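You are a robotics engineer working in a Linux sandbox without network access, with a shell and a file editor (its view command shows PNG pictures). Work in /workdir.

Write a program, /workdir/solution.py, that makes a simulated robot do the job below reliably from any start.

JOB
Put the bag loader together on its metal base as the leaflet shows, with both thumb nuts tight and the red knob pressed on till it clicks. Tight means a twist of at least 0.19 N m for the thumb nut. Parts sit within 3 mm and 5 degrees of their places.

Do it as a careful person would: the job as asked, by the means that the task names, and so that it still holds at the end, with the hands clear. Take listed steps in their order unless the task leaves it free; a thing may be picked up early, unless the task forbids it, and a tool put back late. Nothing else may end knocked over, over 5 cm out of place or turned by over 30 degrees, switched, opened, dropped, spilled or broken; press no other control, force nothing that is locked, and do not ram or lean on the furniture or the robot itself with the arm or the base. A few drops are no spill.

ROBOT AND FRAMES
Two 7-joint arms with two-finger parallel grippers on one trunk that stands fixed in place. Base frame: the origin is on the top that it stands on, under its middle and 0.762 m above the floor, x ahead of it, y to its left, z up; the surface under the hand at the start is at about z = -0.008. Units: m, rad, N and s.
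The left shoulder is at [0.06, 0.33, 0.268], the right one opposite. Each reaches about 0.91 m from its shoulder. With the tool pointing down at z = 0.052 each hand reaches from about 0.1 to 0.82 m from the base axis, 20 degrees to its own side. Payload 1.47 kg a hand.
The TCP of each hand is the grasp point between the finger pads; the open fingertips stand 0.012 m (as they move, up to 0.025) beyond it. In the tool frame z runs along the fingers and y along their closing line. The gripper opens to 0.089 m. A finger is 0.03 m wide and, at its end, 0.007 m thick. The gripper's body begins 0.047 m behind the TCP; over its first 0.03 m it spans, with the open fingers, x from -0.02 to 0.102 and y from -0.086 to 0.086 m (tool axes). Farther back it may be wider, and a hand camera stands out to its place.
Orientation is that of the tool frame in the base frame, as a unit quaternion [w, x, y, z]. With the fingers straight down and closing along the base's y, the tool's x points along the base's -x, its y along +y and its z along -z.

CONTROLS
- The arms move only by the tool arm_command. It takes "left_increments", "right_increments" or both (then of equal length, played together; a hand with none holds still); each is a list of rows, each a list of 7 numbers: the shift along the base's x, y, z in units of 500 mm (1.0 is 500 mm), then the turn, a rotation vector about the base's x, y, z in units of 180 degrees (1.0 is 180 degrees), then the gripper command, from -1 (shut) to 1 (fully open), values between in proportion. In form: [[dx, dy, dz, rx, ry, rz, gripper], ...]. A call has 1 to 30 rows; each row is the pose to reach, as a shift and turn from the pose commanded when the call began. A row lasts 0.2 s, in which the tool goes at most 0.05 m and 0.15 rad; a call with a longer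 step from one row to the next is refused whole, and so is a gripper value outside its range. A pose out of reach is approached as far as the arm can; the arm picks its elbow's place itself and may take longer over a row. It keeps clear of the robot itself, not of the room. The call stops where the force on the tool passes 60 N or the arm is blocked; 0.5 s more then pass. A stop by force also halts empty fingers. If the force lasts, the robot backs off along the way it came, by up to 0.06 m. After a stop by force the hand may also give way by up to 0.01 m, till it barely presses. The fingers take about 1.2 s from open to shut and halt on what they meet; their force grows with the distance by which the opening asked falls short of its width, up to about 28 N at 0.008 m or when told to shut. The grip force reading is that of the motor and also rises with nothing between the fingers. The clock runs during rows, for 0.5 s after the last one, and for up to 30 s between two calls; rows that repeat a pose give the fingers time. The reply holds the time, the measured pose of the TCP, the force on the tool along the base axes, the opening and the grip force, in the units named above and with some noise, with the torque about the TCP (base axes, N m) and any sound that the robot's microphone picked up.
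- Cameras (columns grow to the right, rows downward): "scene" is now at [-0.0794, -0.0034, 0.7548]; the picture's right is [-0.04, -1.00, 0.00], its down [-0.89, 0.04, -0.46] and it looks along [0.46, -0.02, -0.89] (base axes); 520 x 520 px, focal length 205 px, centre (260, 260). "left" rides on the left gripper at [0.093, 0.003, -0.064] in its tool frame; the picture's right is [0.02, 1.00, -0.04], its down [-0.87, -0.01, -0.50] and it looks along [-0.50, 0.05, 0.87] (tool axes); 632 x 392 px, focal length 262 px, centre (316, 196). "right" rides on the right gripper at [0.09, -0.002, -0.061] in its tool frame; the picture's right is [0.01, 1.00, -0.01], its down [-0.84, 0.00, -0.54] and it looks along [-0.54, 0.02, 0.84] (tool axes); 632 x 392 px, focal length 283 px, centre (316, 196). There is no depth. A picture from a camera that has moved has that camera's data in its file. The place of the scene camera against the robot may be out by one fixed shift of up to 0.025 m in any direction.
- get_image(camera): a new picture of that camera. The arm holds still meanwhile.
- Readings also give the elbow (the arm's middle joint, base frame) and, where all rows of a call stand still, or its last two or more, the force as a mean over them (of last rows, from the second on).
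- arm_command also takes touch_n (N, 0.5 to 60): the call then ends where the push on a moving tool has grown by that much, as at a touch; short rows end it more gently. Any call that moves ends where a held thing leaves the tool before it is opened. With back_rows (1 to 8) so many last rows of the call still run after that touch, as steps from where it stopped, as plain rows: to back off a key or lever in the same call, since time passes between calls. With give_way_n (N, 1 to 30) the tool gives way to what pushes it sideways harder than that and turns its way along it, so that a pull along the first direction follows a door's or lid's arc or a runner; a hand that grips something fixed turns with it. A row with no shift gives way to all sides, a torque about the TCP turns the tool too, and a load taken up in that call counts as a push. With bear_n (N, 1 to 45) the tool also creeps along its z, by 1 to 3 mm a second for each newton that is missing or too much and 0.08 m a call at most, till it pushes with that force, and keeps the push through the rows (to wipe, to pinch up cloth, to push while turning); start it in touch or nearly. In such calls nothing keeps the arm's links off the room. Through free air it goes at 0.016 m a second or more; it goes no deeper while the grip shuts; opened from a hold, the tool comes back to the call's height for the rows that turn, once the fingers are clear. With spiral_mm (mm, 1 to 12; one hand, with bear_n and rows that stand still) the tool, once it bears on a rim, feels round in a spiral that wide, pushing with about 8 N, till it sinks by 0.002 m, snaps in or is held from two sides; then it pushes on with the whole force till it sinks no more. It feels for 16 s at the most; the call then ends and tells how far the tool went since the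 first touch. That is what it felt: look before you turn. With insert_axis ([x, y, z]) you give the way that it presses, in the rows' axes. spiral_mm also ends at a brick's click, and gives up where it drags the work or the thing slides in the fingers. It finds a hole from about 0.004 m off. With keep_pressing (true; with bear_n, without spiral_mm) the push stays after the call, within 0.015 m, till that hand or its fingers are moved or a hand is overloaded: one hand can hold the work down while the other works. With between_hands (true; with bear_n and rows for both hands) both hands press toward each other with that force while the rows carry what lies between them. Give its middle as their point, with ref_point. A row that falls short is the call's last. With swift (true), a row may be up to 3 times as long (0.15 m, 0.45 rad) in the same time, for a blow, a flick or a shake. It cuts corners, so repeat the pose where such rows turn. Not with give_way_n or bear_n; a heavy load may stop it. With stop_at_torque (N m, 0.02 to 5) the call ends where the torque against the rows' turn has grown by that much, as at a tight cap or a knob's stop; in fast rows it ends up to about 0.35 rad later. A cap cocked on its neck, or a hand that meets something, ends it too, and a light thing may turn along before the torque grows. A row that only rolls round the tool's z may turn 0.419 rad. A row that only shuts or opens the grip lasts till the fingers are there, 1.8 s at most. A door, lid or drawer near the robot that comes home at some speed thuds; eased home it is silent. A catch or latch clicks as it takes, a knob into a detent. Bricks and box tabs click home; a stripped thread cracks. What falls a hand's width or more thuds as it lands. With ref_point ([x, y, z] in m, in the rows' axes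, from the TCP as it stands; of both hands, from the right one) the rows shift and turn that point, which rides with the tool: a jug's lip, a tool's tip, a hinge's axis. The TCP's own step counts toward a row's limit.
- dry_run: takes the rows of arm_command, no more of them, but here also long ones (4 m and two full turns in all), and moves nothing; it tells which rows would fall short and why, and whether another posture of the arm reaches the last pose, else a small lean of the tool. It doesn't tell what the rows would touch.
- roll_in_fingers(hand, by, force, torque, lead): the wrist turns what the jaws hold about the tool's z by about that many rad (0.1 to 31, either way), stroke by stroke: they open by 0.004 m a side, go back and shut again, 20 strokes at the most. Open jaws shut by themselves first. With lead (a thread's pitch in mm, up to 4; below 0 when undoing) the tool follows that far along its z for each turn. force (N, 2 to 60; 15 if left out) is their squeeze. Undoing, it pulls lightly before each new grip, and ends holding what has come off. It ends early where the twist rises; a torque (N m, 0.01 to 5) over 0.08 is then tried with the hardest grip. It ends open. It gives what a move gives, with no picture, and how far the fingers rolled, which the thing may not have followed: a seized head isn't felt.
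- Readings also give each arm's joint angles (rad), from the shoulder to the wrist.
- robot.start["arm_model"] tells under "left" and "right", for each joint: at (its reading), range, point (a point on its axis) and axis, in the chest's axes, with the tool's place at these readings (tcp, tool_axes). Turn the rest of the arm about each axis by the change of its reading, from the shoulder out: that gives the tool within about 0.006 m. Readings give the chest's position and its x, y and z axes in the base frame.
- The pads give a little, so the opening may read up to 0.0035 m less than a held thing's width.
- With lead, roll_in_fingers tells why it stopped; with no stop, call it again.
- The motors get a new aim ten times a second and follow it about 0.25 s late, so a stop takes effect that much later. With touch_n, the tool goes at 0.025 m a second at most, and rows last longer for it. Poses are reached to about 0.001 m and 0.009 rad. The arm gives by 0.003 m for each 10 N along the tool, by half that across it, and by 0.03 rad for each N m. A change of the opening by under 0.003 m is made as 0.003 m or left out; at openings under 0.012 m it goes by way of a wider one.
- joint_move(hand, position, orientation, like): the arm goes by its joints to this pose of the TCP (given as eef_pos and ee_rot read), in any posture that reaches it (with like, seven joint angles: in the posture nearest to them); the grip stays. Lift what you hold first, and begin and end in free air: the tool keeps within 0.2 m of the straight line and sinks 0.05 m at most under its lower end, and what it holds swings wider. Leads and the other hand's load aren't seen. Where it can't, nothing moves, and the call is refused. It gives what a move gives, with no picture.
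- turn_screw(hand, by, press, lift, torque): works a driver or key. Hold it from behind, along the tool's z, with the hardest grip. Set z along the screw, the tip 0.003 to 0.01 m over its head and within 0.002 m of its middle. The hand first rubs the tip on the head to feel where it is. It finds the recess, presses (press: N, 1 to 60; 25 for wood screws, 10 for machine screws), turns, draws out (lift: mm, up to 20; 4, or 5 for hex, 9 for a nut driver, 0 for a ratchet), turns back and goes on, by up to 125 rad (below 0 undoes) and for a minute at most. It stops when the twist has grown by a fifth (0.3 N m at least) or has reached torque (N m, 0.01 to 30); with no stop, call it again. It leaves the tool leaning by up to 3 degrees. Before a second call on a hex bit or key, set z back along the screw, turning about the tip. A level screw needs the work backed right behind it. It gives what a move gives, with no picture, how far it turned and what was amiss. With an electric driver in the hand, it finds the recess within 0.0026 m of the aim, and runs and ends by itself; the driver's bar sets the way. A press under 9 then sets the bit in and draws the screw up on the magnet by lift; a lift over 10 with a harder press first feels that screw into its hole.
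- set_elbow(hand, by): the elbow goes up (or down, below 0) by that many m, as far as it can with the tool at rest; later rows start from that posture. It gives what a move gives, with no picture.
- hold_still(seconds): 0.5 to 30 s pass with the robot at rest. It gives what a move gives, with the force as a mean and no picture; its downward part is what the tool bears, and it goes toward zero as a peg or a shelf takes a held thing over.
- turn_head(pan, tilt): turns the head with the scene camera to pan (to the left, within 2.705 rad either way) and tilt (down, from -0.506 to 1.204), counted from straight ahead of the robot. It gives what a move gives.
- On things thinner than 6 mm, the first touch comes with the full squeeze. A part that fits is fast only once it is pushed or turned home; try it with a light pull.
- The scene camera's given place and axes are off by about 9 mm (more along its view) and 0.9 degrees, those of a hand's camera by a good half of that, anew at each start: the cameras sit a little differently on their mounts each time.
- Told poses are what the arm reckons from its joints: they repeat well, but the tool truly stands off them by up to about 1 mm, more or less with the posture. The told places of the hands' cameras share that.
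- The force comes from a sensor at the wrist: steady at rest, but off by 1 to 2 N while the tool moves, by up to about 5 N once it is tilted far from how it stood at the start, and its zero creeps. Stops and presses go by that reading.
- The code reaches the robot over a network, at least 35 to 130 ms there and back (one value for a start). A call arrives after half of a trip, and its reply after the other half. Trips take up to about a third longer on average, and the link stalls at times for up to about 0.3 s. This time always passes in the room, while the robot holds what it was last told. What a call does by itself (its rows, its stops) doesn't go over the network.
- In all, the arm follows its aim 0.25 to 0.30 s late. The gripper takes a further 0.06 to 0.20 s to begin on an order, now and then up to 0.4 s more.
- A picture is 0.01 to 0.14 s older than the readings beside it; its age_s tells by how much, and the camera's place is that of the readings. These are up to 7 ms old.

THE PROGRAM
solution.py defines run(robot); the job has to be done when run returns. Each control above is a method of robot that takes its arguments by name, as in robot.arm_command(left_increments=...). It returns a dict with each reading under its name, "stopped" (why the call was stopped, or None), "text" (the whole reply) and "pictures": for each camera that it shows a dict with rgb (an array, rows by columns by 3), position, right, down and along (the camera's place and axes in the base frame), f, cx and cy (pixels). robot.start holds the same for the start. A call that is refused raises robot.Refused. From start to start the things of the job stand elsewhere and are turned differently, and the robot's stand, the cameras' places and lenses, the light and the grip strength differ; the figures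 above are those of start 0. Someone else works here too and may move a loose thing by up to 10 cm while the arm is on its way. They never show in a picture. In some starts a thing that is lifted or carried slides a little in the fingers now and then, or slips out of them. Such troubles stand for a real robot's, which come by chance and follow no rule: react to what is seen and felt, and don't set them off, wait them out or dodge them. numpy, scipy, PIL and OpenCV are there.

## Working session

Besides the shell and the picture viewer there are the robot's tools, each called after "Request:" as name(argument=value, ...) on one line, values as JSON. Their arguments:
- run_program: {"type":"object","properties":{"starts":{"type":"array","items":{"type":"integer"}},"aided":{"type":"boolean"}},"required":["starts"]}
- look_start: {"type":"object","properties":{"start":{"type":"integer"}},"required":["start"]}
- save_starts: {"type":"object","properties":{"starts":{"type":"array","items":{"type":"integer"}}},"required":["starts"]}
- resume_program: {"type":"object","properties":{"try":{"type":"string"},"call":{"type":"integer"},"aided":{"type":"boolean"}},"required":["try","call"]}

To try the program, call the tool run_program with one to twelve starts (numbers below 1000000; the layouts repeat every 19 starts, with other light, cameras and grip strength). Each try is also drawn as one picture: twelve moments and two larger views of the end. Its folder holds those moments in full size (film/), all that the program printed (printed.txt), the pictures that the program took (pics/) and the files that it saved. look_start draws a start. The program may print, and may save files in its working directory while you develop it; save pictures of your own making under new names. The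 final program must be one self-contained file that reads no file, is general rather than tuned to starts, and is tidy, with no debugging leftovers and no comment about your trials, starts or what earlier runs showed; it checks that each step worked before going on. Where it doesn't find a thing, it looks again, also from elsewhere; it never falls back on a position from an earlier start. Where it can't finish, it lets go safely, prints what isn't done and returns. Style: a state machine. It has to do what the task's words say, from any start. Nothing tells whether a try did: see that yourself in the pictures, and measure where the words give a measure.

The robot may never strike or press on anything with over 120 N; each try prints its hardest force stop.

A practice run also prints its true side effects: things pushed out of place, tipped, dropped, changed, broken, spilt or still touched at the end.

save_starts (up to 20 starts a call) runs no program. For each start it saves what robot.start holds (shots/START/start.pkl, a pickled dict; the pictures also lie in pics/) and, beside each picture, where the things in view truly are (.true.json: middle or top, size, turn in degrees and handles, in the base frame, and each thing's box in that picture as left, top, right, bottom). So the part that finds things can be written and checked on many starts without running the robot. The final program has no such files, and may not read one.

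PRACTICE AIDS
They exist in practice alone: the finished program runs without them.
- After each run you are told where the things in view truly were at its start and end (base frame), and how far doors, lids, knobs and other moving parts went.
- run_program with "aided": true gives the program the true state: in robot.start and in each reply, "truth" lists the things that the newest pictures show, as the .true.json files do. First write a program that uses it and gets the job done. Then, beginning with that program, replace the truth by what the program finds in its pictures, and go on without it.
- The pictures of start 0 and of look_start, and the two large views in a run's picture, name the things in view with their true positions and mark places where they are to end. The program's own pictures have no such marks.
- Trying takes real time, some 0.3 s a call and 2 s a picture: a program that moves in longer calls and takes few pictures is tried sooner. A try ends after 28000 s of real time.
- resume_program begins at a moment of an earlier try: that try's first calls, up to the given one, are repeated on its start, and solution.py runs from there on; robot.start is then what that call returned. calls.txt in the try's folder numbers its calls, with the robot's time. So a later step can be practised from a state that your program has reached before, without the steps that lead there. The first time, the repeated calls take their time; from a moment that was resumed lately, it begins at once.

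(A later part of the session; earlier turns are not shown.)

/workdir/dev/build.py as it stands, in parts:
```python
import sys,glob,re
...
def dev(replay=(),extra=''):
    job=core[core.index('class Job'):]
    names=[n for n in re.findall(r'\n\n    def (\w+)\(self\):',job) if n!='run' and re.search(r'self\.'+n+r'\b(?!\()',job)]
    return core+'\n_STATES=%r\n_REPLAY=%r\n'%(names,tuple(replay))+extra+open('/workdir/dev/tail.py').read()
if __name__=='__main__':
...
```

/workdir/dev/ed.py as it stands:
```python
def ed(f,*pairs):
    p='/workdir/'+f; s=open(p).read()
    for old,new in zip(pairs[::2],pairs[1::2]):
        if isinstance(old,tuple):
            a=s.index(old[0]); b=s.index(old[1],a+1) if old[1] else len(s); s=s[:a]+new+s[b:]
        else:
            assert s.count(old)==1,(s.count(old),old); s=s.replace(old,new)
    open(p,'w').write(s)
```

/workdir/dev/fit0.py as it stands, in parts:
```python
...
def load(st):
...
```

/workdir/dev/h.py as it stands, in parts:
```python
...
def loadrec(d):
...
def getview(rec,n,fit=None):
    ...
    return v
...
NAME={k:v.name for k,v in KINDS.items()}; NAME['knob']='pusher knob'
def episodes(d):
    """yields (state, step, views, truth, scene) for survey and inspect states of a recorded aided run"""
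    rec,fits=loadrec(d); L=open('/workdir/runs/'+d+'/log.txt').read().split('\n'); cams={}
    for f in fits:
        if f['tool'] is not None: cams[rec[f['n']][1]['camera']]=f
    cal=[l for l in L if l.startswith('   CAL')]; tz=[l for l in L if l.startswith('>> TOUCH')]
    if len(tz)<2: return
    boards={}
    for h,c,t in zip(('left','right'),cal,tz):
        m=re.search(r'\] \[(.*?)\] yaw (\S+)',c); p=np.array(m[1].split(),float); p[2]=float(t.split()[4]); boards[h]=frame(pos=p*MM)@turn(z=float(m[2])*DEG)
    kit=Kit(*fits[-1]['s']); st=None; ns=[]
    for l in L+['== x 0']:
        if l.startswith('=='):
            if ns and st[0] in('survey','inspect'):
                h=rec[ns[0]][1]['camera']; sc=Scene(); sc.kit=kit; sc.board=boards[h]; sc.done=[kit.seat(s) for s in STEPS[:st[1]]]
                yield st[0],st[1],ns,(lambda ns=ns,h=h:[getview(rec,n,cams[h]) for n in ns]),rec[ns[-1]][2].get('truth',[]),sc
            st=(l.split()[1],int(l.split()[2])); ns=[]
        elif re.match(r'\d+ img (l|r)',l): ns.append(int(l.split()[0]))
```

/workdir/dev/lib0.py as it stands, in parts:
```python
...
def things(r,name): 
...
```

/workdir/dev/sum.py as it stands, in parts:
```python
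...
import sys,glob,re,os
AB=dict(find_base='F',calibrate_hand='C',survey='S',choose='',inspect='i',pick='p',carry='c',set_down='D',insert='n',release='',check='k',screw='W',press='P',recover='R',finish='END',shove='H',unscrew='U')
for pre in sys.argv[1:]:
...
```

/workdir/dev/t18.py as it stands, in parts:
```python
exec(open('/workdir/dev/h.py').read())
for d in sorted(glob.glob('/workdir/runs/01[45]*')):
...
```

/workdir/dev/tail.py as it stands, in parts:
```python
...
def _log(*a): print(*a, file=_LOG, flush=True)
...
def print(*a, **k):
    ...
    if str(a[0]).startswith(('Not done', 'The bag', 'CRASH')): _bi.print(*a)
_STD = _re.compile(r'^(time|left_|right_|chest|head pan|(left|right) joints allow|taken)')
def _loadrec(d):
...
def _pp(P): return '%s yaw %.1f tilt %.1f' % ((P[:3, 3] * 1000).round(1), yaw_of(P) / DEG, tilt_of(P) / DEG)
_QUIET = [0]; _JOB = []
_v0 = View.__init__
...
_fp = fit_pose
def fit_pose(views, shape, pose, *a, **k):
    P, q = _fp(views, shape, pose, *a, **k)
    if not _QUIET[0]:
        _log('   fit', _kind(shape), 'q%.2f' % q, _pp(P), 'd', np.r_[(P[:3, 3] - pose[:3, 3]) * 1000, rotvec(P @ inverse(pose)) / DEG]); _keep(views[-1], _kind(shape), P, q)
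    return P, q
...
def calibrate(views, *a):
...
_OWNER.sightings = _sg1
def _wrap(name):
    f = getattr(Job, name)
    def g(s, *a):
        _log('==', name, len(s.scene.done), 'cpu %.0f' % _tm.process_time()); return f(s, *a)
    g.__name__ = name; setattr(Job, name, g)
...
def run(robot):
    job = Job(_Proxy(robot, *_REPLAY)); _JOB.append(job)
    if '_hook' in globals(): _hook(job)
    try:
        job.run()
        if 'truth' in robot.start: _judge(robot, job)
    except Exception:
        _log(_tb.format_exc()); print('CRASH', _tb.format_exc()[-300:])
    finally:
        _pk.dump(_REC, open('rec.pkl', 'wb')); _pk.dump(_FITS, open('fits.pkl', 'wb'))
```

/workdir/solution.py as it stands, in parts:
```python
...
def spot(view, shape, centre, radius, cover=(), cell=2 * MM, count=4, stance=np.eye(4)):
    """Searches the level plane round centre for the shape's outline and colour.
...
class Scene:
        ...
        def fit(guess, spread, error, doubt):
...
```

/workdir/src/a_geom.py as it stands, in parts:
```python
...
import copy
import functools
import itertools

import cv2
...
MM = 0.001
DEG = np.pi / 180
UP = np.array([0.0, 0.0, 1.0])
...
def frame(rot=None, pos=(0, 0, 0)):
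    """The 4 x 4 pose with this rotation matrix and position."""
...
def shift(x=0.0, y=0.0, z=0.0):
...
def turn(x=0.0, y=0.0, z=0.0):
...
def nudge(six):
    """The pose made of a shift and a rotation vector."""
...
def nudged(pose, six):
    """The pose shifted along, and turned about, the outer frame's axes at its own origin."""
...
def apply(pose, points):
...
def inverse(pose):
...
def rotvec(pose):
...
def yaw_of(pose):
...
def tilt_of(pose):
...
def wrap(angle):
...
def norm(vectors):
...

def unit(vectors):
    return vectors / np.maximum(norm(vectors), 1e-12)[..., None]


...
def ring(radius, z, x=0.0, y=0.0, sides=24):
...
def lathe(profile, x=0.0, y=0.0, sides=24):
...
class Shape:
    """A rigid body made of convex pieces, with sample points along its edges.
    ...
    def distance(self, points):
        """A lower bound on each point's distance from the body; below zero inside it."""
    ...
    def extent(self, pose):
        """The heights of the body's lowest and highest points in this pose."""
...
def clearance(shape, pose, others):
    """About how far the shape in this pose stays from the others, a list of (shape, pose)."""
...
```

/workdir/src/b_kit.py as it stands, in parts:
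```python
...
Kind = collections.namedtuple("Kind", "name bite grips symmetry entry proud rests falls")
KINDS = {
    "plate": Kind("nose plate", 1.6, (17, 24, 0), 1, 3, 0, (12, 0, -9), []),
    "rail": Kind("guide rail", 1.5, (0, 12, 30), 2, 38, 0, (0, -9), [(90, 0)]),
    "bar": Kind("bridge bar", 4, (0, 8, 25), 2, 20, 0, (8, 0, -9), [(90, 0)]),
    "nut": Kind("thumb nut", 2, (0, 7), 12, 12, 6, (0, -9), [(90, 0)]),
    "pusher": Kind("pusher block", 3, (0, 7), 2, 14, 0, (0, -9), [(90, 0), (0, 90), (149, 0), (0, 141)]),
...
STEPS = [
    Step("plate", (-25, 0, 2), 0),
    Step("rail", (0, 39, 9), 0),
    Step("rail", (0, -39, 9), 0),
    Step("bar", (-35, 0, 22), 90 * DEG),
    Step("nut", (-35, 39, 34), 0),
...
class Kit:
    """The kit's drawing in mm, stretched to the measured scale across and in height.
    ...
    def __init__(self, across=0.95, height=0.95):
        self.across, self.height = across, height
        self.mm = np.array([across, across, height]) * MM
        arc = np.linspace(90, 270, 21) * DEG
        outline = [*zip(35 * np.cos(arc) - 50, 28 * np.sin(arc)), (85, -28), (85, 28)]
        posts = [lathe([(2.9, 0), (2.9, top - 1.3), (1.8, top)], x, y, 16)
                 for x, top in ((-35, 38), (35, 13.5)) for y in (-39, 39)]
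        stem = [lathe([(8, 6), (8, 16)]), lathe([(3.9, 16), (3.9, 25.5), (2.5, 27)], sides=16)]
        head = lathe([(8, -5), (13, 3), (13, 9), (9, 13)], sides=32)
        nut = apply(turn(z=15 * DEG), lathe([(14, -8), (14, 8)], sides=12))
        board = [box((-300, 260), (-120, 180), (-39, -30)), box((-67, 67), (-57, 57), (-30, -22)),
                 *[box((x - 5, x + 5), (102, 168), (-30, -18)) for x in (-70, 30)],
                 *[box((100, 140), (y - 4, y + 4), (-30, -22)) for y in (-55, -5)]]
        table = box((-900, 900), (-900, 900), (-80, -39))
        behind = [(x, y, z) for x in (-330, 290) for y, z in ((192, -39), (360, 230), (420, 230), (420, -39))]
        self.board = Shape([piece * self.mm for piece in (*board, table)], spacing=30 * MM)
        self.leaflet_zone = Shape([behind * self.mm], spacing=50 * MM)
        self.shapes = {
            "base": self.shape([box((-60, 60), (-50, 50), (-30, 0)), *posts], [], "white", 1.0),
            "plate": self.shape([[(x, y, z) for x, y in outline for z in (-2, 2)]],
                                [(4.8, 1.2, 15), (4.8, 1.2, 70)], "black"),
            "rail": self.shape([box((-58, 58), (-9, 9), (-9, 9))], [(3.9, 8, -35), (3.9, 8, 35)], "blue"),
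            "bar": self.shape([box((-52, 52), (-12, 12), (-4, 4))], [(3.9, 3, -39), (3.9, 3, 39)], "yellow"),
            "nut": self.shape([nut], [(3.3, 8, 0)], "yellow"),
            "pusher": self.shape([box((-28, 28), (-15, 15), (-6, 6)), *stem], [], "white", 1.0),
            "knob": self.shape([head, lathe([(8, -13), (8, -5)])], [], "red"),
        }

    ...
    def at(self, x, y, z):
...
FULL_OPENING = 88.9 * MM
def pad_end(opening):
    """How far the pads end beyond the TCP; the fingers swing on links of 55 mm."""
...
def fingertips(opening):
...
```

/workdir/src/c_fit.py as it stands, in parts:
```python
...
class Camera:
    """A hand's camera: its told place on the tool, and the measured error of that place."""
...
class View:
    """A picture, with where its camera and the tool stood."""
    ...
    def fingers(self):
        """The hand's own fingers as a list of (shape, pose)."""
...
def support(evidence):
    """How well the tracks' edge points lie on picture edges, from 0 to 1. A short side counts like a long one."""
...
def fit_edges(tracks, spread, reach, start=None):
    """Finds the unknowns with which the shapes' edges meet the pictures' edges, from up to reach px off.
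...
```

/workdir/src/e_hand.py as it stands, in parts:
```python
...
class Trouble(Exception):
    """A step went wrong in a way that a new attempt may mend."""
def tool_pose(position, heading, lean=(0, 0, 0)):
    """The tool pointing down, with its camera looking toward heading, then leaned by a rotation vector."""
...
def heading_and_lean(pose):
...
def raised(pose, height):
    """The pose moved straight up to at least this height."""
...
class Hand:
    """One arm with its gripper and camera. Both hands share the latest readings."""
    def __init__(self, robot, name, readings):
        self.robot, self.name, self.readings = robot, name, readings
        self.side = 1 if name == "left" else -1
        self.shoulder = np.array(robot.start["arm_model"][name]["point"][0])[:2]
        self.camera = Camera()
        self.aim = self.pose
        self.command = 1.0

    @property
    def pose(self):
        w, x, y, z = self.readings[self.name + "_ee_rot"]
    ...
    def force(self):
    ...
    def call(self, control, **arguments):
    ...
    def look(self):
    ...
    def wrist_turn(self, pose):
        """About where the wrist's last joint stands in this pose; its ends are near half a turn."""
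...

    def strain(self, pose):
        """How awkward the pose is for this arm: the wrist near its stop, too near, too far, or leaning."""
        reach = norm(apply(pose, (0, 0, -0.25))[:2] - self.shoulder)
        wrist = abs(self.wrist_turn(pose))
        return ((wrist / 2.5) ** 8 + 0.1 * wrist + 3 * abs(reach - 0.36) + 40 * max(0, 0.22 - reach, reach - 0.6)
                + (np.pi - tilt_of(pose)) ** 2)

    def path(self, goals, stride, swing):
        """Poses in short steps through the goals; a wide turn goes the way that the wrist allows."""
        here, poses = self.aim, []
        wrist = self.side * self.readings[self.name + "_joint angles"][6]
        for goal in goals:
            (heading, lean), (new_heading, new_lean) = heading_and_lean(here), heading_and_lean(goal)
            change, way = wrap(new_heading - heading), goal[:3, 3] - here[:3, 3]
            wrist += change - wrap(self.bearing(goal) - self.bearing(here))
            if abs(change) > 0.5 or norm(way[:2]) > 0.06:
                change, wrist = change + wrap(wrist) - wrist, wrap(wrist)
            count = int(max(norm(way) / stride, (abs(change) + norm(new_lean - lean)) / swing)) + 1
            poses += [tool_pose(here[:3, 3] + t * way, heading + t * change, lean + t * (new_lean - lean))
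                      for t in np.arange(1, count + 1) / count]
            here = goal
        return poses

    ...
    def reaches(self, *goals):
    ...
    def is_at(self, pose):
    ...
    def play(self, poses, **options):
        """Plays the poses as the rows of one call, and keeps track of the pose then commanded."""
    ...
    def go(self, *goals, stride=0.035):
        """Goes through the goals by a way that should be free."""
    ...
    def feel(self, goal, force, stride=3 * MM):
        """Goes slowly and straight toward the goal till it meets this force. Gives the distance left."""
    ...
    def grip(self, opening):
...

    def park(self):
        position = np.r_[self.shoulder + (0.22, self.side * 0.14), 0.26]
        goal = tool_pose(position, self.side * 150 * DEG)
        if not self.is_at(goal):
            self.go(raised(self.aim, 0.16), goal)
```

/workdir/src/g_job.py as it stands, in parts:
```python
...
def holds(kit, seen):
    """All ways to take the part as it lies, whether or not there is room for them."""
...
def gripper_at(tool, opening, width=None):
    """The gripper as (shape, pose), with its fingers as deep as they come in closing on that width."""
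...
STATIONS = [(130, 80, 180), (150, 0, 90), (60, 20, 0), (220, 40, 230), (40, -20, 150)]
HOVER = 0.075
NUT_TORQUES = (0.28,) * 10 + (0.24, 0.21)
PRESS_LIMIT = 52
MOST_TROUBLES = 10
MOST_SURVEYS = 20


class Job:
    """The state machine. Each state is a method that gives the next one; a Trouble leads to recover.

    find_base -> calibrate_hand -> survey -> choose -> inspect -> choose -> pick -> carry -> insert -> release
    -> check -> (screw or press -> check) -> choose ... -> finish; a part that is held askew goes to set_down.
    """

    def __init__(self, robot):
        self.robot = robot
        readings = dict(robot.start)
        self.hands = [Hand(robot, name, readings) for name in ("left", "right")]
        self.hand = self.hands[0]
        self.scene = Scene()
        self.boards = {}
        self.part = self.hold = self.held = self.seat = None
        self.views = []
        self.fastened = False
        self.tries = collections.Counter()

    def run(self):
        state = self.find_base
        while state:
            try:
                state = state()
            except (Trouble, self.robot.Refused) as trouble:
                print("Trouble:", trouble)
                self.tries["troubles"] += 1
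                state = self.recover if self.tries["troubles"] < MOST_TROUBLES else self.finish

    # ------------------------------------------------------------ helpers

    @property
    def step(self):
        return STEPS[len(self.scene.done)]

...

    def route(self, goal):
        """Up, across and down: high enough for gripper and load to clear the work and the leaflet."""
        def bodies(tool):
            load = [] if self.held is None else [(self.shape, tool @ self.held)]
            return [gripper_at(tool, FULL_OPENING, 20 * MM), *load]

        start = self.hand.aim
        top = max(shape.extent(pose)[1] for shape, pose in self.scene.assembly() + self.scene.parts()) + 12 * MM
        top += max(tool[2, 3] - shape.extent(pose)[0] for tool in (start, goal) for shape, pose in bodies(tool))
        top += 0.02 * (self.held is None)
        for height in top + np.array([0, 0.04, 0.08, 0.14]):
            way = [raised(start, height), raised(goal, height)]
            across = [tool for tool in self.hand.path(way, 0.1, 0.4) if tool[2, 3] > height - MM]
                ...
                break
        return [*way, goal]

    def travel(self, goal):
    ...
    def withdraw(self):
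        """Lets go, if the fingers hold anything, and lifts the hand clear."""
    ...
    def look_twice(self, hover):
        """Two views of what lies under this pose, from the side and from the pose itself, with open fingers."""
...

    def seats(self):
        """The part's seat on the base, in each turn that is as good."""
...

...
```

```bash
cd /workdir && cat > /tmp/e.py <<'E'
exec(open('/workdir/dev/ed.py').read())
ed('src/a_geom.py','import functools\n','import functools\nimport heapq\n',
'''def unit(vectors):''','''def apart(pose, other):
    """The level distance between two poses."""
    return norm(pose[:2, 3] - other[:2, 3])


def unit(vectors):''')
ed('src/b_kit.py',
'''(17, 24, 0), 1, 3''','''(17, 24, 0, 53), 1, 3''',
'''(0, 12, 30), 2, 38''','''(0, 12, 30, 48), 2, 38''',
'''(0, 8, 25), 2, 20''','''(0, 8, 25, 42), 2, 20''',
'''12, 12, 6, (0, -9), [(90, 0)])''','''12, 12, 6, (0, -9), [(90, 0), (180, 0)])''',
'''lathe([(14, -8), (14, 8)], sides=12))''','''lathe([(14, -2.8), (14, 8)], sides=12))''',
'''self.shape([nut], [(3.3, 8, 0)], "yellow")''','''self.shape([nut, lathe([(8, -8), (8, -2.8)])], [(3.1, 8, 0)], "yellow")''',
'''*stem], [], "white", 1.0)''','''*stem], [], "white", 0.4)''',
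'''Kind("thumb nut", 2,''','''Kind("thumb nut", 3,''')
ed('src/c_fit.py',('def fit_pose',None),'''def fit_pose(views, shape, pose, spread, error, cover=(), axes=np.eye(4), riders=()):
    """Refines a pose that may be off by error (m). Gives the pose and its mean support in the views.

    spread is how far it is expected to shift along (mm) and to turn about (degrees) each of the axes.
    cover and riders are lists of (shape, pose): what may hide the shape, and what moves with it.
    """
    pivot, bodies = frame(axes[:3, :3], pose[:3, 3]), [(shape, pose), *riders]

    def track(view, body):
        start, rest = inverse(view.pose) @ pivot, inverse(pivot) @ body[1]
        others = [other for other in bodies if other is not body]
        return view, body[0], lambda six: start @ nudge(six) @ rest, [*cover, *others, *view.fingers()]

    tracks = [track(view, body) for view in views for body in bodies]
    reach = max(2, *(error * view.focal / max(0.06, norm(view.pose[:3, 3] - pose[:3, 3])) for view in views))
    six, evidence = fit_edges(tracks, np.multiply(spread, [MM] * 3 + [DEG] * 3), reach)
    return pivot @ nudge(six) @ inverse(pivot) @ pose, support(evidence)
''')
ed('src/e_hand.py',
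'''        self.command = 1.0

''','''        self.command = 1.0
        self.clicked = False

''',
'''        self.aim = self.pose
        return reply
''','''        self.aim = self.pose
        self.clicked |= any(sound in str(reply.get("heard")) for sound in ("snap", "click"))
        return reply
''',
('    def strain','    def path'),'''    def strain(self, pose):
        """How awkward the pose is: the wrist near its stop, too near, too far, close to the robot, or leaning."""
        wrist, camera = apply(pose, [(0, 0, -0.25), (0.1, 0, -0.08)])[:, :2]
        other_shoulder = self.shoulder * (1, -1)
        reach, twist = norm(wrist - self.shoulder), abs(self.wrist_turn(pose))
        cramp = max(0, 0.225 - reach, reach - 0.59, 0.22 - norm(wrist - other_shoulder),
                    0.13 - norm(camera - [self.shoulder, other_shoulder]).min(), 0.1 - norm(camera))
        return (twist / 2.5) ** 8 + 0.1 * twist + 3 * abs(reach - 0.36) + 200 * cramp + (np.pi - tilt_of(pose)) ** 2

''',
('    def park',None),'''    def park(self):
        goal = tool_pose(np.r_[self.shoulder + (0.22, self.side * 0.14), 0.26], self.side * 150 * DEG)
        if not self.is_at(goal):
            up = raised(self.aim, 0.17)
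            self.go(up, shift(x=max(0.0, 0.26 - up[0, 3])) @ up, goal)
''')
E
python3 /tmp/e.py; cat > src/f_scene.py <<'E'


# ---------------------------------------------------------------- what stands where

# close: the hand that has measured the pose from nearby, or None.
Sighting = collections.namedtuple("Sighting", "kind pose support close", defaults=[None])

# How far a fit may shift (mm) and turn (degrees) a thing, by what is known of it.
LEVEL = (10, 10, 0.3, 0.1, 0.1, 15)
ANYHOW = (10, 10, 8, 12, 12, 15)
HELD = (1, 0.3, 0.7, 0.3, 0.7, 0.3)
SLID = (8, 0.3, 6, 0.3, 12, 0.3)
STILL = (0.7, 0.7, 0.3, 0.06, 0.06, 0.3)
SEATED = (2, 2, 0.7, 0.5, 0.5, 8)
NESTED = (0.7, 0.7, 0.02, 0.01, 0.01, 0.4)
FAINT_FIT, GOOD_FIT, SURE_FIT = 0.4, 0.5, 0.7

# Heights over the board (mm of the drawing) at which a dropped part may be caught on other things.
PERCHES = (15, 32, 48, 62)


def best(sightings):
    return max(sightings, key=lambda seen: seen.support)


class Scene:
    """The things of the job: the base, the parts on it by their step, and the loose ones."""

    def __init__(self, columns):
        self.kit = Kit()
        self.base = np.eye(4)
        self.done = {}
        self.loose = []
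        self.columns = Shape([lathe([(0.048, -0.05), (0.048, 0.1)], x, y, 8) for x, y in columns], spacing=20 * MM)

    def height(self, over_board):
        return (self.base @ self.kit.at(0, 0, over_board - 30))[2, 3]

    def assembly(self, but=None):
        parts = [(self.kit.shapes[step.kind], self.base @ pose) for step, pose in self.done.items() if step != but]
        return [(self.kit.shapes["base"], self.base), *parts]

    def ground(self):
        return [(self.kit.board, self.base), (self.columns, np.eye(4))]

    def leaflet(self):
        return [(self.kit.leaflet_zone, self.base)]

    def parts(self, but=None):
        return [(self.kit.shapes[seen.kind], seen.pose) for seen in self.loose
                if seen is not but and seen.support > GOOD_FIT]

    def expect(self, kind, pose):
        """Notes that a part of this kind should be looked for about here."""
        self.loose.append(Sighting(kind, frame(pos=(*pose[:2, 3], self.height(10))) @ turn(z=yaw_of(pose)), 1.0))

    def sits(self, step, pose, slack, proud=0.0):
        """Whether a part in this pose is in the step's place: aside by less than slack, and lying flat."""
        shape, seat, pose = self.kit.shapes[step.kind], self.kit.seat(step), inverse(self.base) @ pose
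        symmetry = KINDS[step.kind].symmetry
        twist = abs(wrap(symmetry * (yaw_of(pose) - step.yaw))) / symmetry if symmetry <= 2 else 0
        lifts = (apply(pose, shape.points) - apply(seat, shape.points))[:, 2]
        return apart(pose, seat) < slack and twist < 3 * DEG and -3 * MM < lifts.max() < proud + 2.6 * MM

    def measure(self, views, shape, guesses, cover):
        """The pose and support of a part that should be seated at one of the guesses."""
        pose, quality = max((fit_pose(views, shape, guess, SEATED, 3 * MM, cover) for guess in guesses),
                            key=lambda fit: fit[1])
        askew, better = fit_pose(views, shape, pose, ANYHOW, 6 * MM, cover)
        return (askew, better) if better > quality + 0.06 else (pose, quality)

    def measure_base(self, views, spread, cover):
        (shape, pose), *parts = self.assembly()
        return fit_pose(views, shape, pose, spread, 2.5 * MM, cover, riders=parts)[0]

    def distinct(self, sightings):
        """The sightings, best first, without those that overlap a better one."""
        kept, shapes = [], self.kit.shapes
        for seen in sorted(sightings, key=lambda seen: -seen.support):
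            if clearance(shapes[seen.kind], seen.pose, [(shapes[old.kind], old.pose) for old in kept]) > -2.5 * MM \
                    and all(norm(seen.pose[:3, 3] - old.pose[:3, 3]) > 12 * MM for old in kept):
                kept.append(seen)
        return kept

    def sighting(self, views, kind, guess, spread, error):
        """Fits a loose part. An unlikely pose has to fit better, and one that is sunk in something hardly counts."""
        shape, assembly = self.kit.shapes[kind], self.assembly()
        pose, quality = fit_pose(views, shape, guess, spread, error, assembly)
        sunk = any(other.distance(apply(inverse(place) @ pose, shape.points)).min() < -3.5 * MM
                   or other is shape and norm((place - pose)[:3, 3]) < 8 * MM
                   for other, place in assembly + self.ground())
        return Sighting(kind, pose, quality - 0.05 * (spread == ANYHOW) - 0.04 * (tilt_of(pose) > 1) - 0.3 * sunk)

    def sightings(self, views, kind, centre, radius, thorough):
        """The loose parts of this kind round centre; if thorough, also toppled ones and those on other things."""
        shape, eye, found = self.kit.shapes[kind], views[-1].pose[:3, 3], []
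        stances = [turn(*np.multiply(fall, DEG)) for fall in [(0, 0), *KINDS[kind].falls * thorough]]

        def search(stance, rests, spread):
            levels = [self.height(rest) - shape.extent(stance)[0] for rest in rests]
            for score, match in spot(views[-1], shape, np.r_[centre[:2], levels[0]], radius,
                                     self.assembly() + self.leaflet(), count=3, stance=stance):
                if score > 0.2 and all(apart(seen.pose, match) > 0.02 for seen in found if seen.support > SURE_FIT):
                    ray = (eye - match[:3, 3]) / (eye[2] - levels[0])
                    guesses = [shift(*ray * (level - levels[0])) @ match for level in levels]
                    found.append(best(self.sighting(views, kind, guess, spread, 15 * MM) for guess in guesses))

        def rock(seen):
            tilts = [nudged(seen.pose, np.r_[0, 0, 0, axis]) for axis in ring(14 * DEG, 0, sides=5)]
            other = best(self.sighting(views, kind, guess, ANYHOW, 8 * MM) for guess in [seen.pose, *tilts])
            return rock(other) if other.support > seen.support + 0.03 else best([seen, other])

        for stance in stances:
            search(stance, KINDS[kind].rests, LEVEL)
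        if thorough and all(seen.support < SURE_FIT for seen in found):
            for stance, perch in itertools.product(stances, PERCHES if len(views) > 1 else PERCHES[1:3]):
                search(stance, [perch], ANYHOW)
        if thorough and len(views) > 1:
            found = [rock(seen) for seen in sorted(found, key=lambda seen: -seen.support)[:5]]
        return self.distinct(seen for seen in found if seen.support > FAINT_FIT)

    def update(self, views, centre, radius, wanted):
        """Adds what the views show of the parts that are still to be fitted."""
        for kind in dict.fromkeys(step.kind for step in STEPS if step not in self.done):
            self.loose += self.sightings(views, kind, centre, radius, kind == wanted)
        self.loose = self.distinct(self.loose)
E
cat > /tmp/e.py <<'E'
exec(open('/workdir/dev/ed.py').read())
ed('src/g_job.py',
('NUT_TORQUES =','    def route'),'''NUT_TORQUES = (0.28,) * 10 + (0.24, 0.21)
PRESS_LIMIT = 52
# How often a state may come up within one step of the leaflet.
MOST_VISITS = {"recover": 10, "survey": 16, "inspect": 18, "pick": 9, "check": 12}


class Job:
    """The state machine. Each state is a method that gives the next one; a Trouble leads to recover.

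    At the start:   find_base -> calibrate_hand -> survey, for each hand
    For each part:  choose -> inspect -> choose -> pick -> carry -> insert -> check (-> screw or press -> check)
    Held askew:     set_down -> review -> choose
    After trouble:  recover -> review -> choose
    At the end:     finish
    """

    def __init__(self, robot):
        self.robot = robot
        readings = dict(robot.start)
        self.hands = [Hand(robot, name, readings) for name in ("left", "right")]
        self.hand = self.hands[0]
        self.scene = Scene([(0, 0), *(hand.shoulder for hand in self.hands)])
        self.step = STEPS[0]
        self.bases = {}
        self.part = self.hold = self.held = self.seat = None
        self.views = []
        self.fastened = set()
        self.counts = collections.Counter()

    def run(self):
        state = self.find_base
        while state:
            self.counts[self.step, state] += 1
            if self.visits(state) > MOST_VISITS.get(state.__name__, np.inf):
                state = self.finish
            try:
                state = state()
            except (Trouble, self.robot.Refused) as trouble:
                print("Trouble:", trouble)
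                state = self.recover

    # ------------------------------------------------------------ helpers

    @property
    def kind(self):
        return KINDS[self.step.kind]

    @property
    def shape(self):
        return self.scene.kit.shapes[self.step.kind]

    def visits(self, state):
        return self.counts[self.step, state]

    def use(self, hand):
        """Changes hands. The two arms reckon the same place differently, by up to a millimetre."""
        if hand is not self.hand:
            self.hand.park()
            if hand in self.bases and self.hand in self.bases:
                self.scene.base = self.bases[hand] @ inverse(self.bases[self.hand]) @ self.scene.base
            self.hand = hand

''',
('    def seats',None),'''    def look_over(self, pose):
        """Two views of a place on the base."""
        hand = self.hand
        hovers = [tool_pose(pose[:3, 3] + 0.085 * UP, heading_and_lean(hand.aim)[0] + change) for change in (0, 1, -1)]
        return self.look_twice(min(hovers, key=lambda hover: round(hand.strain(hover) / 3)))

    def seats(self):
        """The part's seat on the base, in each turn that is as good. The knob goes where the pusher is."""
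        seat = self.scene.kit.seat(self.step)
        if self.step.kind == "knob":
            seat[:2, 3] = self.scene.done[STEPS[-2]][:2, 3]
        return [seat @ turn(z=2 * np.pi * k / self.kind.symmetry) for k in range(self.kind.symmetry)]

    def sits(self, step, pose):
        """Whether a part is in its place. Nothing locates the pusher, so it is set more exactly while that helps."""
        fussy = step.kind == "pusher" and self.counts[step, self.pick] < 4
        slack = {"nut": 3.5, "knob": 8}.get(step.kind, 1.6 if fussy else 2.5) * MM
        proud = 0 if step in self.fastened else 1.2 * KINDS[step.kind].proud * MM
        return self.scene.sits(step, pose, slack, proud)

    def has_room(self, seat, held, width):
        """Whether a part held like this can go into the seat, with the hand fairly upright and room to let go."""
        tool = shift(z=3 * MM) @ self.scene.base @ seat @ inverse(held)
        return (tilt_of(held) > 155 * DEG
                and clearance(*gripper_at(tool, width + 8 * MM, width), self.scene.assembly()) > MM)

    def tightness(self, part, hold):
        """The extra cost of a hold with little room round it, or one that needs a change of grip."""
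        scene, tool = self.scene, part.pose @ hold.tool
        others = [*scene.parts(but=part), *scene.assembly(), *scene.ground(), *scene.leaflet()]

        def room(back):
            return clearance(*gripper_at(tool @ shift(z=-back * MM), hold.opening, hold.width), others) / MM

        margin = min(room(6), room(20), room(40)) if room(0) > -1 else 0
        if margin < 0.7:
            return np.inf if part.close else 8
        direct = any(self.has_room(seat, inverse(hold.tool), hold.width) for seat in self.seats())
        return 3 * (margin < 4) + 1.5 * (room(0) < 0) + 6 * (not direct)

    def way_out(self):
        """The least level shift after which the hand can raise its load without catching under the assembly."""
        tool, scene = self.hand.aim, self.scene
        bodies = [(self.shape, tool @ self.held), gripper_at(tool, self.hand.opening)]
        offsets = [shift(), *(shift(*point) for far in (8, 16, 30, 50) for point in ring(far * MM, 2 * MM, sides=12))]

        def is_clear(offset):
            moves = [shift(z=rise * MM) @ offset for rise in range(0, 70, 8)]
            return all(clearance(shape, move @ pose, scene.assembly()) > 2.5 * MM
                       for shape, pose in bodies for move in moves)

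        is_low = bodies[0][1][2, 3] < scene.base[2, 3]
        return next(filter(is_clear, offsets if is_low else []), shift())

    def measure_load(self, error):
        """Sees how the part sits in the fingers. Gives the view, or None if the part cannot go in like this."""
        if abs(self.hand.opening - self.hold.width) > 4 * MM:
            raise Trouble(f"the {self.kind.name} has left the fingers")
        view, cover = self.hand.look(), self.scene.assembly()
        pose, quality = fit_pose([view], self.shape, view.tool @ self.held, HELD, error, cover, view.tool)
        slid, better = fit_pose([view], self.shape, pose, SLID, 12 * MM, cover, view.tool)
        if better > quality + 0.06:
            pose, quality = slid, better
        self.held = inverse(view.tool) @ pose
        return view if quality > FAINT_FIT and self.has_room(self.seat, self.held, self.hand.opening) else None

    def lower(self, goal):
        """Lowers the load by feel, searching for the posts if it stands on them. Tells whether it got home."""
        hand, deep = self.hand, 4 * MM
        allowed = deep + self.kind.proud * self.scene.kit.mm[2] + 2.7 * MM
        if any(hand.feel(shift(z=-deep) @ goal, force, 2 * MM) < allowed for force in (5, 8)):
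            return True
        if self.step.kind in ("pusher", "knob"):
            return False
        hand.play([hand.aim] * 2, bear_n=6, spiral_mm=3, insert_axis=[0, 0, -1])
        return hand.feel(shift(z=goal[2, 3] - deep - hand.aim[2, 3]) @ hand.aim, 8, 2 * MM) < allowed

    def go_on(self, views):
        """Takes up the first step that the views do not show done."""
        scene = self.scene
        for step, pose in list(scene.done.items()):
            if step not in self.fastened:
                spread = SEATED if step.kind == "pusher" else STILL
                pose, quality = fit_pose(views, scene.kit.shapes[step.kind], scene.base @ pose, spread, 2.5 * MM,
                                         scene.assembly(but=step))
                if quality < FAINT_FIT - 0.03 or step.kind == "pusher" and not self.sits(step, pose):
                    del scene.done[step]
                    scene.expect(step.kind, pose)
                elif step.kind == "pusher":
                    scene.done[step][:2, 3] = (inverse(scene.base) @ pose)[:2, 3]
        self.step = next((step for step in STEPS if step not in scene.done), None)
        return self.choose if self.step else self.finish

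    # ------------------------------------------------------------ states: finding things

    def find_base(self):
        """Parks the arms and finds the metal base roughly with the head's camera."""
        for hand in self.hands:
            hand.park()
        attempt = self.visits(self.find_base) - 1
        if attempt:
            self.hand.call("turn_head", pan=(0, 0.3, -0.3)[attempt % 3], tilt=1.1)
        view = View(self.robot.get_image(camera="scene")["pictures"]["scene"])
        matches = spot(view, self.scene.kit.shapes["base"], np.array([0.35, 0, 0.03]), 0.45, cell=4 * MM)
        self.scene.base = matches[attempt // 3][1]
        return self.calibrate_hand

    def calibrate_hand(self):
        """Measures one hand's camera against the base, and the base's height by a light touch."""
        scene = self.scene
        hand = next(hand for hand in self.hands if hand not in self.bases)
        self.use(hand)
        hand.command = 1.0
        near, views = scene.base[:3, 3], []
        for heading, height in ((180, 0.2), (260, 0.1), (180, 0.1), (100, 0.1), (10, 0.1)):
            heading = hand.side * (heading - 15 * self.visits(self.recover)) * DEG
            goal = tool_pose(near + height * UP, heading) @ shift(x=-0.01)
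            if hand.reaches(goal):
                hand.go(goal)
                views.append(hand.look())
        if len(views) < 3:
            raise Trouble(f"the {hand.name} hand cannot look round the base")
        base, kit, quality = calibrate(views, scene.kit, near)
        if quality < GOOD_FIT:
            raise Trouble(f"the {hand.name} camera does not show the base")
        hand.grip(0)
        top = frame(hand.aim[:3, :3], apply(base, (17 * kit.mm[0], 0, fingertips(0))))
        hand.go(shift(z=0.06) @ top, shift(z=0.015) @ top, stride=0.01)
        rise = hand.feel(shift(z=-8 * MM) @ top, 3, 1.5 * MM) - 8 * MM + hand.force[2] * 0.1 * MM
        hand.go(shift(z=0.09) @ top)
        if abs(rise) > 6 * MM:
            raise Trouble("the base is not felt where it is seen")
        hand.camera.error[:3] += rise * views[-1].told[2, :3]
        scene.kit = kit
        scene.base = self.bases[hand] = shift(z=rise) @ base
        return self.survey

    def survey(self):
        """Looks over the board and the table round it, each time from another place."""
        scene = self.scene
        hand = min(self.bases, key=lambda hand: (self.counts[hand], hand is not self.hand))
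        aside, back, facing = STATIONS[self.counts[hand] % len(STATIONS)]
        self.counts[hand] += 1
        self.use(hand)
        hand.command = 1.0
        over = apply(scene.base, np.array([-20 - hand.side * aside, back, 220]) * MM)
        goal = tool_pose(over, yaw_of(scene.base) + (90 + hand.side * facing) * DEG)
        if hand.reaches(*self.route(goal)):
            self.travel(goal)
            thorough = self.visits(self.inspect) or self.visits(self.survey) > 2
            scene.update([hand.look()], apply(goal, (-0.08, 0, 0)), 0.33, self.step.kind if thorough else None)
        return self.choose if len(self.bases) == len(self.hands) else self.calibrate_hand

    def choose(self):
        """Chooses the part for this step, and the easiest hand and hold for which there is room."""
        scene, seats = self.scene, self.seats()
        candidates = [seen for seen in scene.loose if seen.kind == self.step.kind]
        if not candidates:
            return self.survey
        part = self.part = max(candidates, key=lambda seen: (
            bool(seen.close), seen.support + 0.2 * (apart(seen.pose, scene.base) < 0.1)))

        def effort(hand, hold):
            tool = part.pose @ hold.tool
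            placing = min(hand.strain(scene.base @ seat @ hold.tool) for seat in seats) if len(seats) <= 2 else 0
            change = 0.5 * norm(rotvec(inverse(hand.aim) @ tool)) if hand is part.close else 2 * bool(part.close)
            return hold.cost + hand.strain(tool) + 0.5 * placing + 0.3 * (hand is not self.hand) + change

        options = list(itertools.product(self.hands, holds(scene.kit, part)))
        queue, refused = sorted((effort(*option), False, k) for k, option in enumerate(options)), []
        while queue and queue[0][0] < 30 and len(refused) < 25:
            cost, weighed, k = heapq.heappop(queue)
            hand, hold = options[k]
            tool = part.pose @ hold.tool
            if any(hand is other and norm(rotvec(inverse(pose) @ tool)) < 5 * DEG for other, pose in refused):
                continue
            if not weighed:
                heapq.heappush(queue, (cost + self.tightness(part, hold), True, k))
                continue
            self.use(hand)
            if hand.reaches(*self.route(tool @ shift(z=-HOVER)), tool):
                self.hold = hold
                return self.pick if part.close is hand else self.inspect
            refused.append((hand, tool))
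        scene.loose = [seen for seen in scene.loose if seen is not part]
        if part.close:
            raise Trouble(f"no hand can get at the {self.kind.name}")
        return self.choose

    def inspect(self):
        """Measures the part and its neighbours from nearby."""
        scene, expected = self.scene, self.part.pose

        def is_near(seen):
            return apart(seen.pose, expected) < 0.04

        self.views = self.look_twice(expected @ self.hold.tool @ shift(z=-HOVER))
        scene.loose = [seen for seen in scene.loose if not is_near(seen)]
        scene.update(self.views, expected[:3, 3], 0.14, self.step.kind)
        scene.loose = [seen._replace(close=self.hand if is_near(seen) else None) for seen in scene.loose
                       if seen.support > GOOD_FIT or not is_near(seen)]
        for seen in scene.loose:
            if seen.close and seen.kind == self.step.kind and self.sits(self.step, seen.pose):
                self.seat = min(self.seats(), key=lambda seat: norm(rotvec(inverse(scene.base @ seat) @ seen.pose)))
                scene.loose = [other for other in scene.loose if other is not seen]
                return self.check
        return self.choose

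    # ------------------------------------------------------------ states: handling a part

    def pick(self):
        """Takes the part, after a last look that it is still there."""
        hand, scene, hold = self.hand, self.scene, self.hold
        rest = [seen._replace(close=None) for seen in scene.loose if seen is not self.part]
        scene.loose = [*rest, self.part._replace(close=None)]
        tool = self.part.pose @ hold.tool
        hand.grip(hold.opening)
        self.travel(tool @ shift(z=-HOVER))
        if hand.feel(tool @ shift(z=-0.03), 8) > 3 * MM:
            raise Trouble(f"the hand met something above the {self.kind.name}")
        view = hand.look()
        if fit_pose([view], self.shape, self.part.pose, STILL, 2 * MM, scene.assembly())[1] < FAINT_FIT:
            raise Trouble(f"the {self.kind.name} has moved")
        pose, _ = fit_pose([*self.views, view], self.shape, self.part.pose, STILL, 1 * MM, scene.assembly())
        if hand.feel(pose @ hold.tool, 8) > 3 * MM:
            raise Trouble(f"the fingers met something on the way to the {self.kind.name}")
        hand.grip(0)
        if abs(hand.opening - hold.width) > 4 * MM:
            raise Trouble(f"the fingers missed the {self.kind.name}")
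        self.held = inverse(hold.tool)
        self.held[[0, 2], 3] = (inverse(hand.pose) @ pose)[[0, 2], 3]
        free = self.way_out() @ hand.aim
        for goal in (free, shift(z=self.kind.entry * scene.kit.mm[2] + 4 * MM) @ free):
            if not hand.is_at(goal) and all(hand.feel(goal, force) > 3 * MM for force in (8, 10)):
                self.held = None
                raise Trouble(f"the {self.kind.name} is stuck")
        scene.loose = rest
        for each in self.hands:
            each.clicked = False
        return self.carry

    def carry(self):
        """Brings the part over its seat, if it can be put in the way it is held."""
        hand, held = self.hand, self.held
        tools = [(self.scene.base @ seat @ inverse(held), seat) for seat in self.seats()]
        tools = [(tool, seat) for tool, seat in tools if self.has_room(seat, held, hand.opening)]
        for tool, self.seat in tools if self.step.kind in ("plate", "pusher") else []:
            if apart(tool, hand.aim) < 0.025 and norm(rotvec(inverse(tool) @ hand.aim)) < 12 * DEG:
                return self.insert
        for tool, self.seat in sorted(tools, key=lambda option: hand.strain(option[0])):
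            if hand.reaches(*self.route(tool)):
                self.travel(self.route(tool)[1])
                return self.insert
        return self.set_down

    def set_down(self):
        """Lays the part on a free patch of the board, as upright as the hand can lean, to take it anew."""
        hand, scene, held = self.hand, self.scene, self.held
        skew = np.pi - tilt_of(held)
        lean = min(skew, np.clip(skew - 18 * DEG, 38 * DEG, 58 * DEG))
        others = [*scene.parts(), *scene.assembly(), *scene.leaflet()]
        options = []
        for x, y, yaw in itertools.product((-230, -190, -150, 190, 215), (-60, -10, 40, 90), range(0, 360, 30)):
            pose = scene.base @ scene.kit.at(x, y, 0) @ turn(z=yaw * DEG)
            pose = nudged(pose, np.r_[0, 0, 0, (lean - skew) * unit(heading_and_lean(pose @ inverse(held))[1])])
            bodies = [(self.shape, pose), gripper_at(pose @ inverse(held), hand.opening)]
            down = shift(z=scene.height(0) - min(shape.extent(place)[0] for shape, place in bodies))
            tool = down @ pose @ inverse(held)
            cramp = max(0, *(0.27 - norm(pose[:2, 3] - each.shoulder) for each in self.hands))
            cost = hand.strain(tool) + 3 * apart(tool, hand.aim) + abs(x) / 100 + 100 * cramp
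            options.append((cost, tool, [(shape, down @ place) for shape, place in bodies]))
        options = sorted(options, key=lambda option: option[0])[:120]
        for margin, (_, tool, bodies) in itertools.product((0.035, 0.01), options):
            if all(clearance(*body, others) > margin for body in bodies) and hand.reaches(*self.route(tool)):
                self.travel(shift(z=0.03) @ tool)
                hand.feel(shift(z=-4 * MM) @ tool, 4)
                scene.expect(self.step.kind, tool @ held)
                self.withdraw()
                return self.review if self.visits(self.insert) else self.choose
        raise Trouble(f"there is no free place for the {self.kind.name}")

    def insert(self):
        """Lines the part up by sight, lowers it by feel and lets go."""
        hand, scene = self.hand, self.scene
        hover = shift(z=self.kind.entry * scene.kit.mm[2] + 4 * MM)
        if not self.measure_load(4 * MM):
            return self.set_down
        goal = hover @ scene.base @ self.seat @ inverse(self.held)
        hand.go(raised(goal, hand.aim[2, 3]), stride=6 * MM)
        if hand.is_at(goal) or hand.feel(goal, 6) < 2 * MM:
            view = self.measure_load(2 * MM)
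            if not view:
                return self.set_down
            base = scene.measure_base([view], STILL, [(self.shape, view.tool @ self.held)])
            goal = base @ self.seat @ inverse(self.held)
            hand.feel(hover @ goal, 6)
            if self.lower(goal):
                self.withdraw()
                return self.check
        hand.feel(hover @ goal, 10)
        return self.insert if self.visits(self.insert) % 3 else self.set_down

    def check(self):
        """Sees whether the part sits in its place, and goes on to fasten it, or to the next step."""
        scene, kind, step = self.scene, self.kind, self.step
        if step.kind == "knob" and any(hand.clicked for hand in self.hands):
            self.fastened.add(step)
        guesses = [shift(z=proud * MM) @ scene.base @ self.seat for proud in {0, kind.proud}]
        views = self.look_over(guesses[-1])
        pose, quality = scene.measure(views, self.shape, guesses, scene.assembly())
        scene.base = scene.measure_base(views, NESTED, [(self.shape, pose)])
        if quality < FAINT_FIT or not self.sits(step, pose):
            self.fastened.discard(step)
            scene.expect(step.kind, pose)
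            raise Trouble(f"the {kind.name} does not sit in its place")
        seen = inverse(scene.base) @ pose
        self.seat = shift(*seen[:2, 3], self.seat[2, 3]) @ turn(z=yaw_of(seen))
        if kind.proud and step not in self.fastened:
            return self.screw if step.kind == "nut" else self.press
        scene.done[step] = self.seat
        return self.go_on(views)

    def screw(self):
        """Runs the nut down its stud and tightens it; one that has jammed is backed off first."""
        hand, scene = self.hand, self.scene
        width = np.ptp(self.shape.pieces[0][:, 1])
        middle = (scene.base @ self.seat)[:3, 3]
        tool = tool_pose(middle + pad_end(width) * UP, heading_and_lean(hand.aim)[0])
        hand.grip(width + 12 * MM)
        self.travel(shift(z=0.04) @ tool)
        if hand.feel(shift(z=3 * MM) @ tool, 8) > 3 * MM:
            raise Trouble("the fingers met something on the way to the thumb nut")
        if self.visits(self.screw) > 1:
            hand.call("roll_in_fingers", hand=hand.name, by=-2.0, torque=0.35)
        for torque in NUT_TORQUES:
            if "torque asked" in hand.call("roll_in_fingers", hand=hand.name, by=8.0, lead=1.0, torque=torque)["text"]:
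                self.fastened.add(self.step)
                break
            hand.go(tool)
        self.withdraw()
        return self.check

    def press(self):
        """Presses the knob down with the shut fingertips, harder step by step, till it clicks."""
        hand = self.hand
        top = self.scene.base @ self.seat
        tool = tool_pose(np.r_[top[:2, 3], self.shape.extent(top)[1] + fingertips(0)], heading_and_lean(hand.aim)[0])
        hand.grip(0)
        self.travel(shift(z=0.025) @ tool)
        rest = hand.force
        if abs(hand.feel(shift(z=-5 * MM) @ tool, 3, 2 * MM) - 7 * MM) > 5 * MM:
            raise Trouble("the knob is not felt where it is seen")
        aims = [hand.aim]
        while not hand.clicked and norm(hand.force - rest) < PRESS_LIMIT and len(aims) < 18:
            # The arm bends aside under load, which would drag the pusher along its slide.
            drift = (hand.pose - tool)[:2, 3] - 0.25 * MM * (hand.force - rest)[:2]
            aims.append(shift(*-drift.clip(-2 * MM, 2 * MM), -2 * MM) @ aims[-1])
            if hand.play([aims[-1]] * 2)["stopped"]:
                break
        hand.play([*aims[::-1], shift(z=5 * MM) @ aims[0]])
        self.withdraw()
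        return self.check

    # ------------------------------------------------------------ states: troubles and the end

    def recover(self):
        """Gets clear after a trouble, and takes the step up again from what is in the fingers."""
        hand, scene = self.hand, self.scene
        if len(self.bases) < len(self.hands):
            return self.calibrate_hand if self.bases else self.find_base
        if self.held is not None:
            hand.grip(0)
            if hand.opening > 3 * MM:
                hand.feel(self.route(hand.aim)[0], 10)
                return self.carry if self.visits(self.recover) % 2 else self.set_down
            scene.expect(self.step.kind, hand.aim @ self.held)
        elif self.visits(self.check):
            scene.expect(self.step.kind, scene.base @ self.seat)
        self.withdraw()
        return self.review if apart(hand.aim, scene.base) < 0.16 else self.choose

    def review(self):
        """Sees that the parts fitted so far are still in their places."""
        if not self.scene.done:
            return self.choose
        views = self.look_over(self.scene.base @ shift(x=-0.02, z=0.04))
        self.scene.base = self.scene.measure_base(views, NESTED, [])
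        return self.go_on(views)

    def finish(self):
        """Lets go safely, takes the hands clear and tells what is not done."""
        try:
            if self.held is not None and self.hand.opening > 3 * MM:
                self.hand.feel(shift(z=-0.15) @ self.hand.aim, 5)
            if self.hand.command < 1:
                self.withdraw()
            self.hand.park()
        except (Trouble, self.robot.Refused) as trouble:
            print("The hand could not be parked:", trouble)
        missing = [KINDS[step.kind].name for step in STEPS if step not in self.scene.done]
        print("Not done: " + ", ".join(missing) if missing else "The bag loader is put together.")


def run(robot):
    Job(robot).run()
''')
ed('src/g_job.py','"check": 12}','"check": 12, "screw": 3, "press": 3}')
ed('dev/tail.py',
"_log('==', name, len(s.scene.done),","_ST[0] = name; _log('==', name, STEPS.index(s.step) if s.step else 8,",
"_QUIET = [0]; _JOB = []","_QUIET = [0]; _JOB = []; _ST = ['']; _EP = []",
"def _wrap(name):","""_up = Scene.update
def _up1(s, views, centre, radius, wanted):
    c = views[0].camera
    _EP.append(dict(state=_ST[0], ns=[v.n for v in views], opening=views[0].opening, mount=c.mount.copy(), error=c.error.copy(), s=(s.kit.across, s.kit.height), base=s.base.copy(), done={STEPS.index(k): v.copy() for k, v in s.done.items()}, centre=centre, radius=radius, wanted=wanted))
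    return _up(s, views, centre, radius, wanted)
Scene.update = _up1
_si = Scene.sits
def _si1(s, step, pose, *a):
    ok = _si(s, step, pose, *a); P = inverse(s.base) @ pose; e = (P - s.kit.seat(step))[:3, 3] * 1000
    if norm(e) < 15: _log('>> sits', STEPS.index(step), ok, e.round(1), 'tilt %.1f yaw %.1f' % (tilt_of(P) / DEG, (yaw_of(P) / DEG + 45) % 90 - 45))
    return ok
Scene.sits = _si1
def _wrap(name):""",
"_pk.dump(_FITS, open('fits.pkl', 'wb'))","_pk.dump(_FITS, open('fits.pkl', 'wb')); _pk.dump(_EP, open('eps.pkl', 'wb'))",
"joints allow|taken)","joints allow|taken|stops so far)")
ed('dev/h.py',('def episodes',None),'''def episodes(d):
    rec,fits=loadrec(d); kits={}
    for e in pickle.load(open('/workdir/runs/'+d+'/eps.pkl','rb')):
        sc=Scene([(0,0),(.06,.33),(.06,-.33)]); sc.kit=kits.get(e['s']) or kits.setdefault(e['s'],Kit(*e['s'])); sc.base=e['base']; sc.done={STEPS[k]:v for k,v in e['done'].items()}
        def get(e=e):
            c=Camera(); c.mount=e['mount']; c.error=e['error']; V=[getview(rec,n) for n in e['ns']]
            for v in V: v.camera=c; v.opening=e['opening']
            return V
        T=[]
        for n in e['ns'][::-1]: T+=[t for t in rec[n][2].get('truth',[]) if not any(u['name']==t['name'] and norm(np.subtract(u['centre'],t['centre']))<.004 for u in T)]
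        yield e,get,T,sc
''')
ed('dev/sum.py',"shove='H'","shove='H',review='V'")
E
python3 /tmp/e.py && python3 dev/build.py && grep -n "^_STATES" solution.py; python3 -m pyflakes solution.py 2>/dev/null | head
```

```text
1439:_STATES=['find_base', 'calibrate_hand', 'survey', 'choose', 'inspect', 'pick', 'carry', 'set_down', 'insert', 'check', 'screw', 'press', 'recover', 'review', 'finish']
```

```bash
cd /workdir && cat > /tmp/e.py <<'E'
exec(open('/workdir/dev/ed.py').read())
ed('src/g_job.py',
'self.counts[step, self.pick] < 4','self.counts[step, self.check] < 4',
'''            if self.lower(goal):
''','''            if self.lower(goal):
                scene.expect(self.step.kind, base @ self.seat)
''',
'hand.feel(hover @ goal, 10)','hand.feel(hover @ hand.aim, 10)',
'''            scene.expect(step.kind, pose)
            raise''','''            raise''',
'''        scene.done[step] = self.seat
''','''        scene.done[step] = self.seat
        scene.loose = [seen for seen in scene.loose if seen.kind != step.kind or apart(seen.pose, pose) > 0.015]
''',
'''        seen = inverse(scene.base) @ pose
        self.seat = shift(*seen[:2, 3], self.seat[2, 3]) @ turn(z=yaw_of(seen))
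''','''        on_base = inverse(scene.base) @ pose
        self.seat = shift(*on_base[:2, 3], self.seat[2, 3]) @ turn(z=yaw_of(on_base))
''',
'''                scene.loose = [other for other in scene.loose if other is not seen]
''','',
'''        elif self.visits(self.check):
            scene.expect(self.step.kind, scene.base @ self.seat)
''','')
E
python3 /tmp/e.py && python3 dev/build.py && cat > dev/drop.py <<'E'

def _hook(job):
    """Lets each part fall once (sometimes twice) at a random place on its way."""
    rng = np.random.default_rng(int(1e4 * abs(sum(job.robot.start['left_eef_pos']))) + SEED)
    left = {}; play = Hand.play
    def f(s, poses, **o):
        if job.held is None or _ST[0] not in ('carry', 'insert') or 'spiral_mm' in o or STEPS.index(job.step) not in DROPS: return play(s, poses, **o)
        if job.step not in left:
            goal = job.scene.base @ job.seat @ inverse(job.held); top = job.route(goal)[1][2, 3]
            down = top - goal[2, 3] - job.kind.entry * MM; total = top - s.aim[2, 3] + apart(goal, s.aim) + down
            left[job.step] = max(0.005, total - rng.uniform(0.4 * down, down + NEAR))
        here = s.aim
        for k, p in enumerate(poses):
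            d = norm((p - here)[:3, 3]); left[job.step] -= d
            if left[job.step] < 0:
                at = shift(*(p - here)[:3, 3] * left[job.step] / d) @ p; left[job.step] = 9e9
                play(s, poses[:k] + [at]); s.command = 2 * (s.opening + 0.025) / FULL_OPENING - 1; play(s, [at] * 2); s.command = -1.0
                _log('>> INJECT', job.step.kind, (apply(inverse(job.scene.base), (at @ job.held)[:3, 3]) * 1000).round())
                r = dict(play(s, [shift(z=0.01) @ at] * 6)); r['stopped'] = 'the held thing left the tool (injected)'; return r
            here = p
        return play(s, poses, **o)
    Hand.play = f
SEED = 0; NEAR = 0.09; DROPS = range(8)
E
```

```text
(no output)
```

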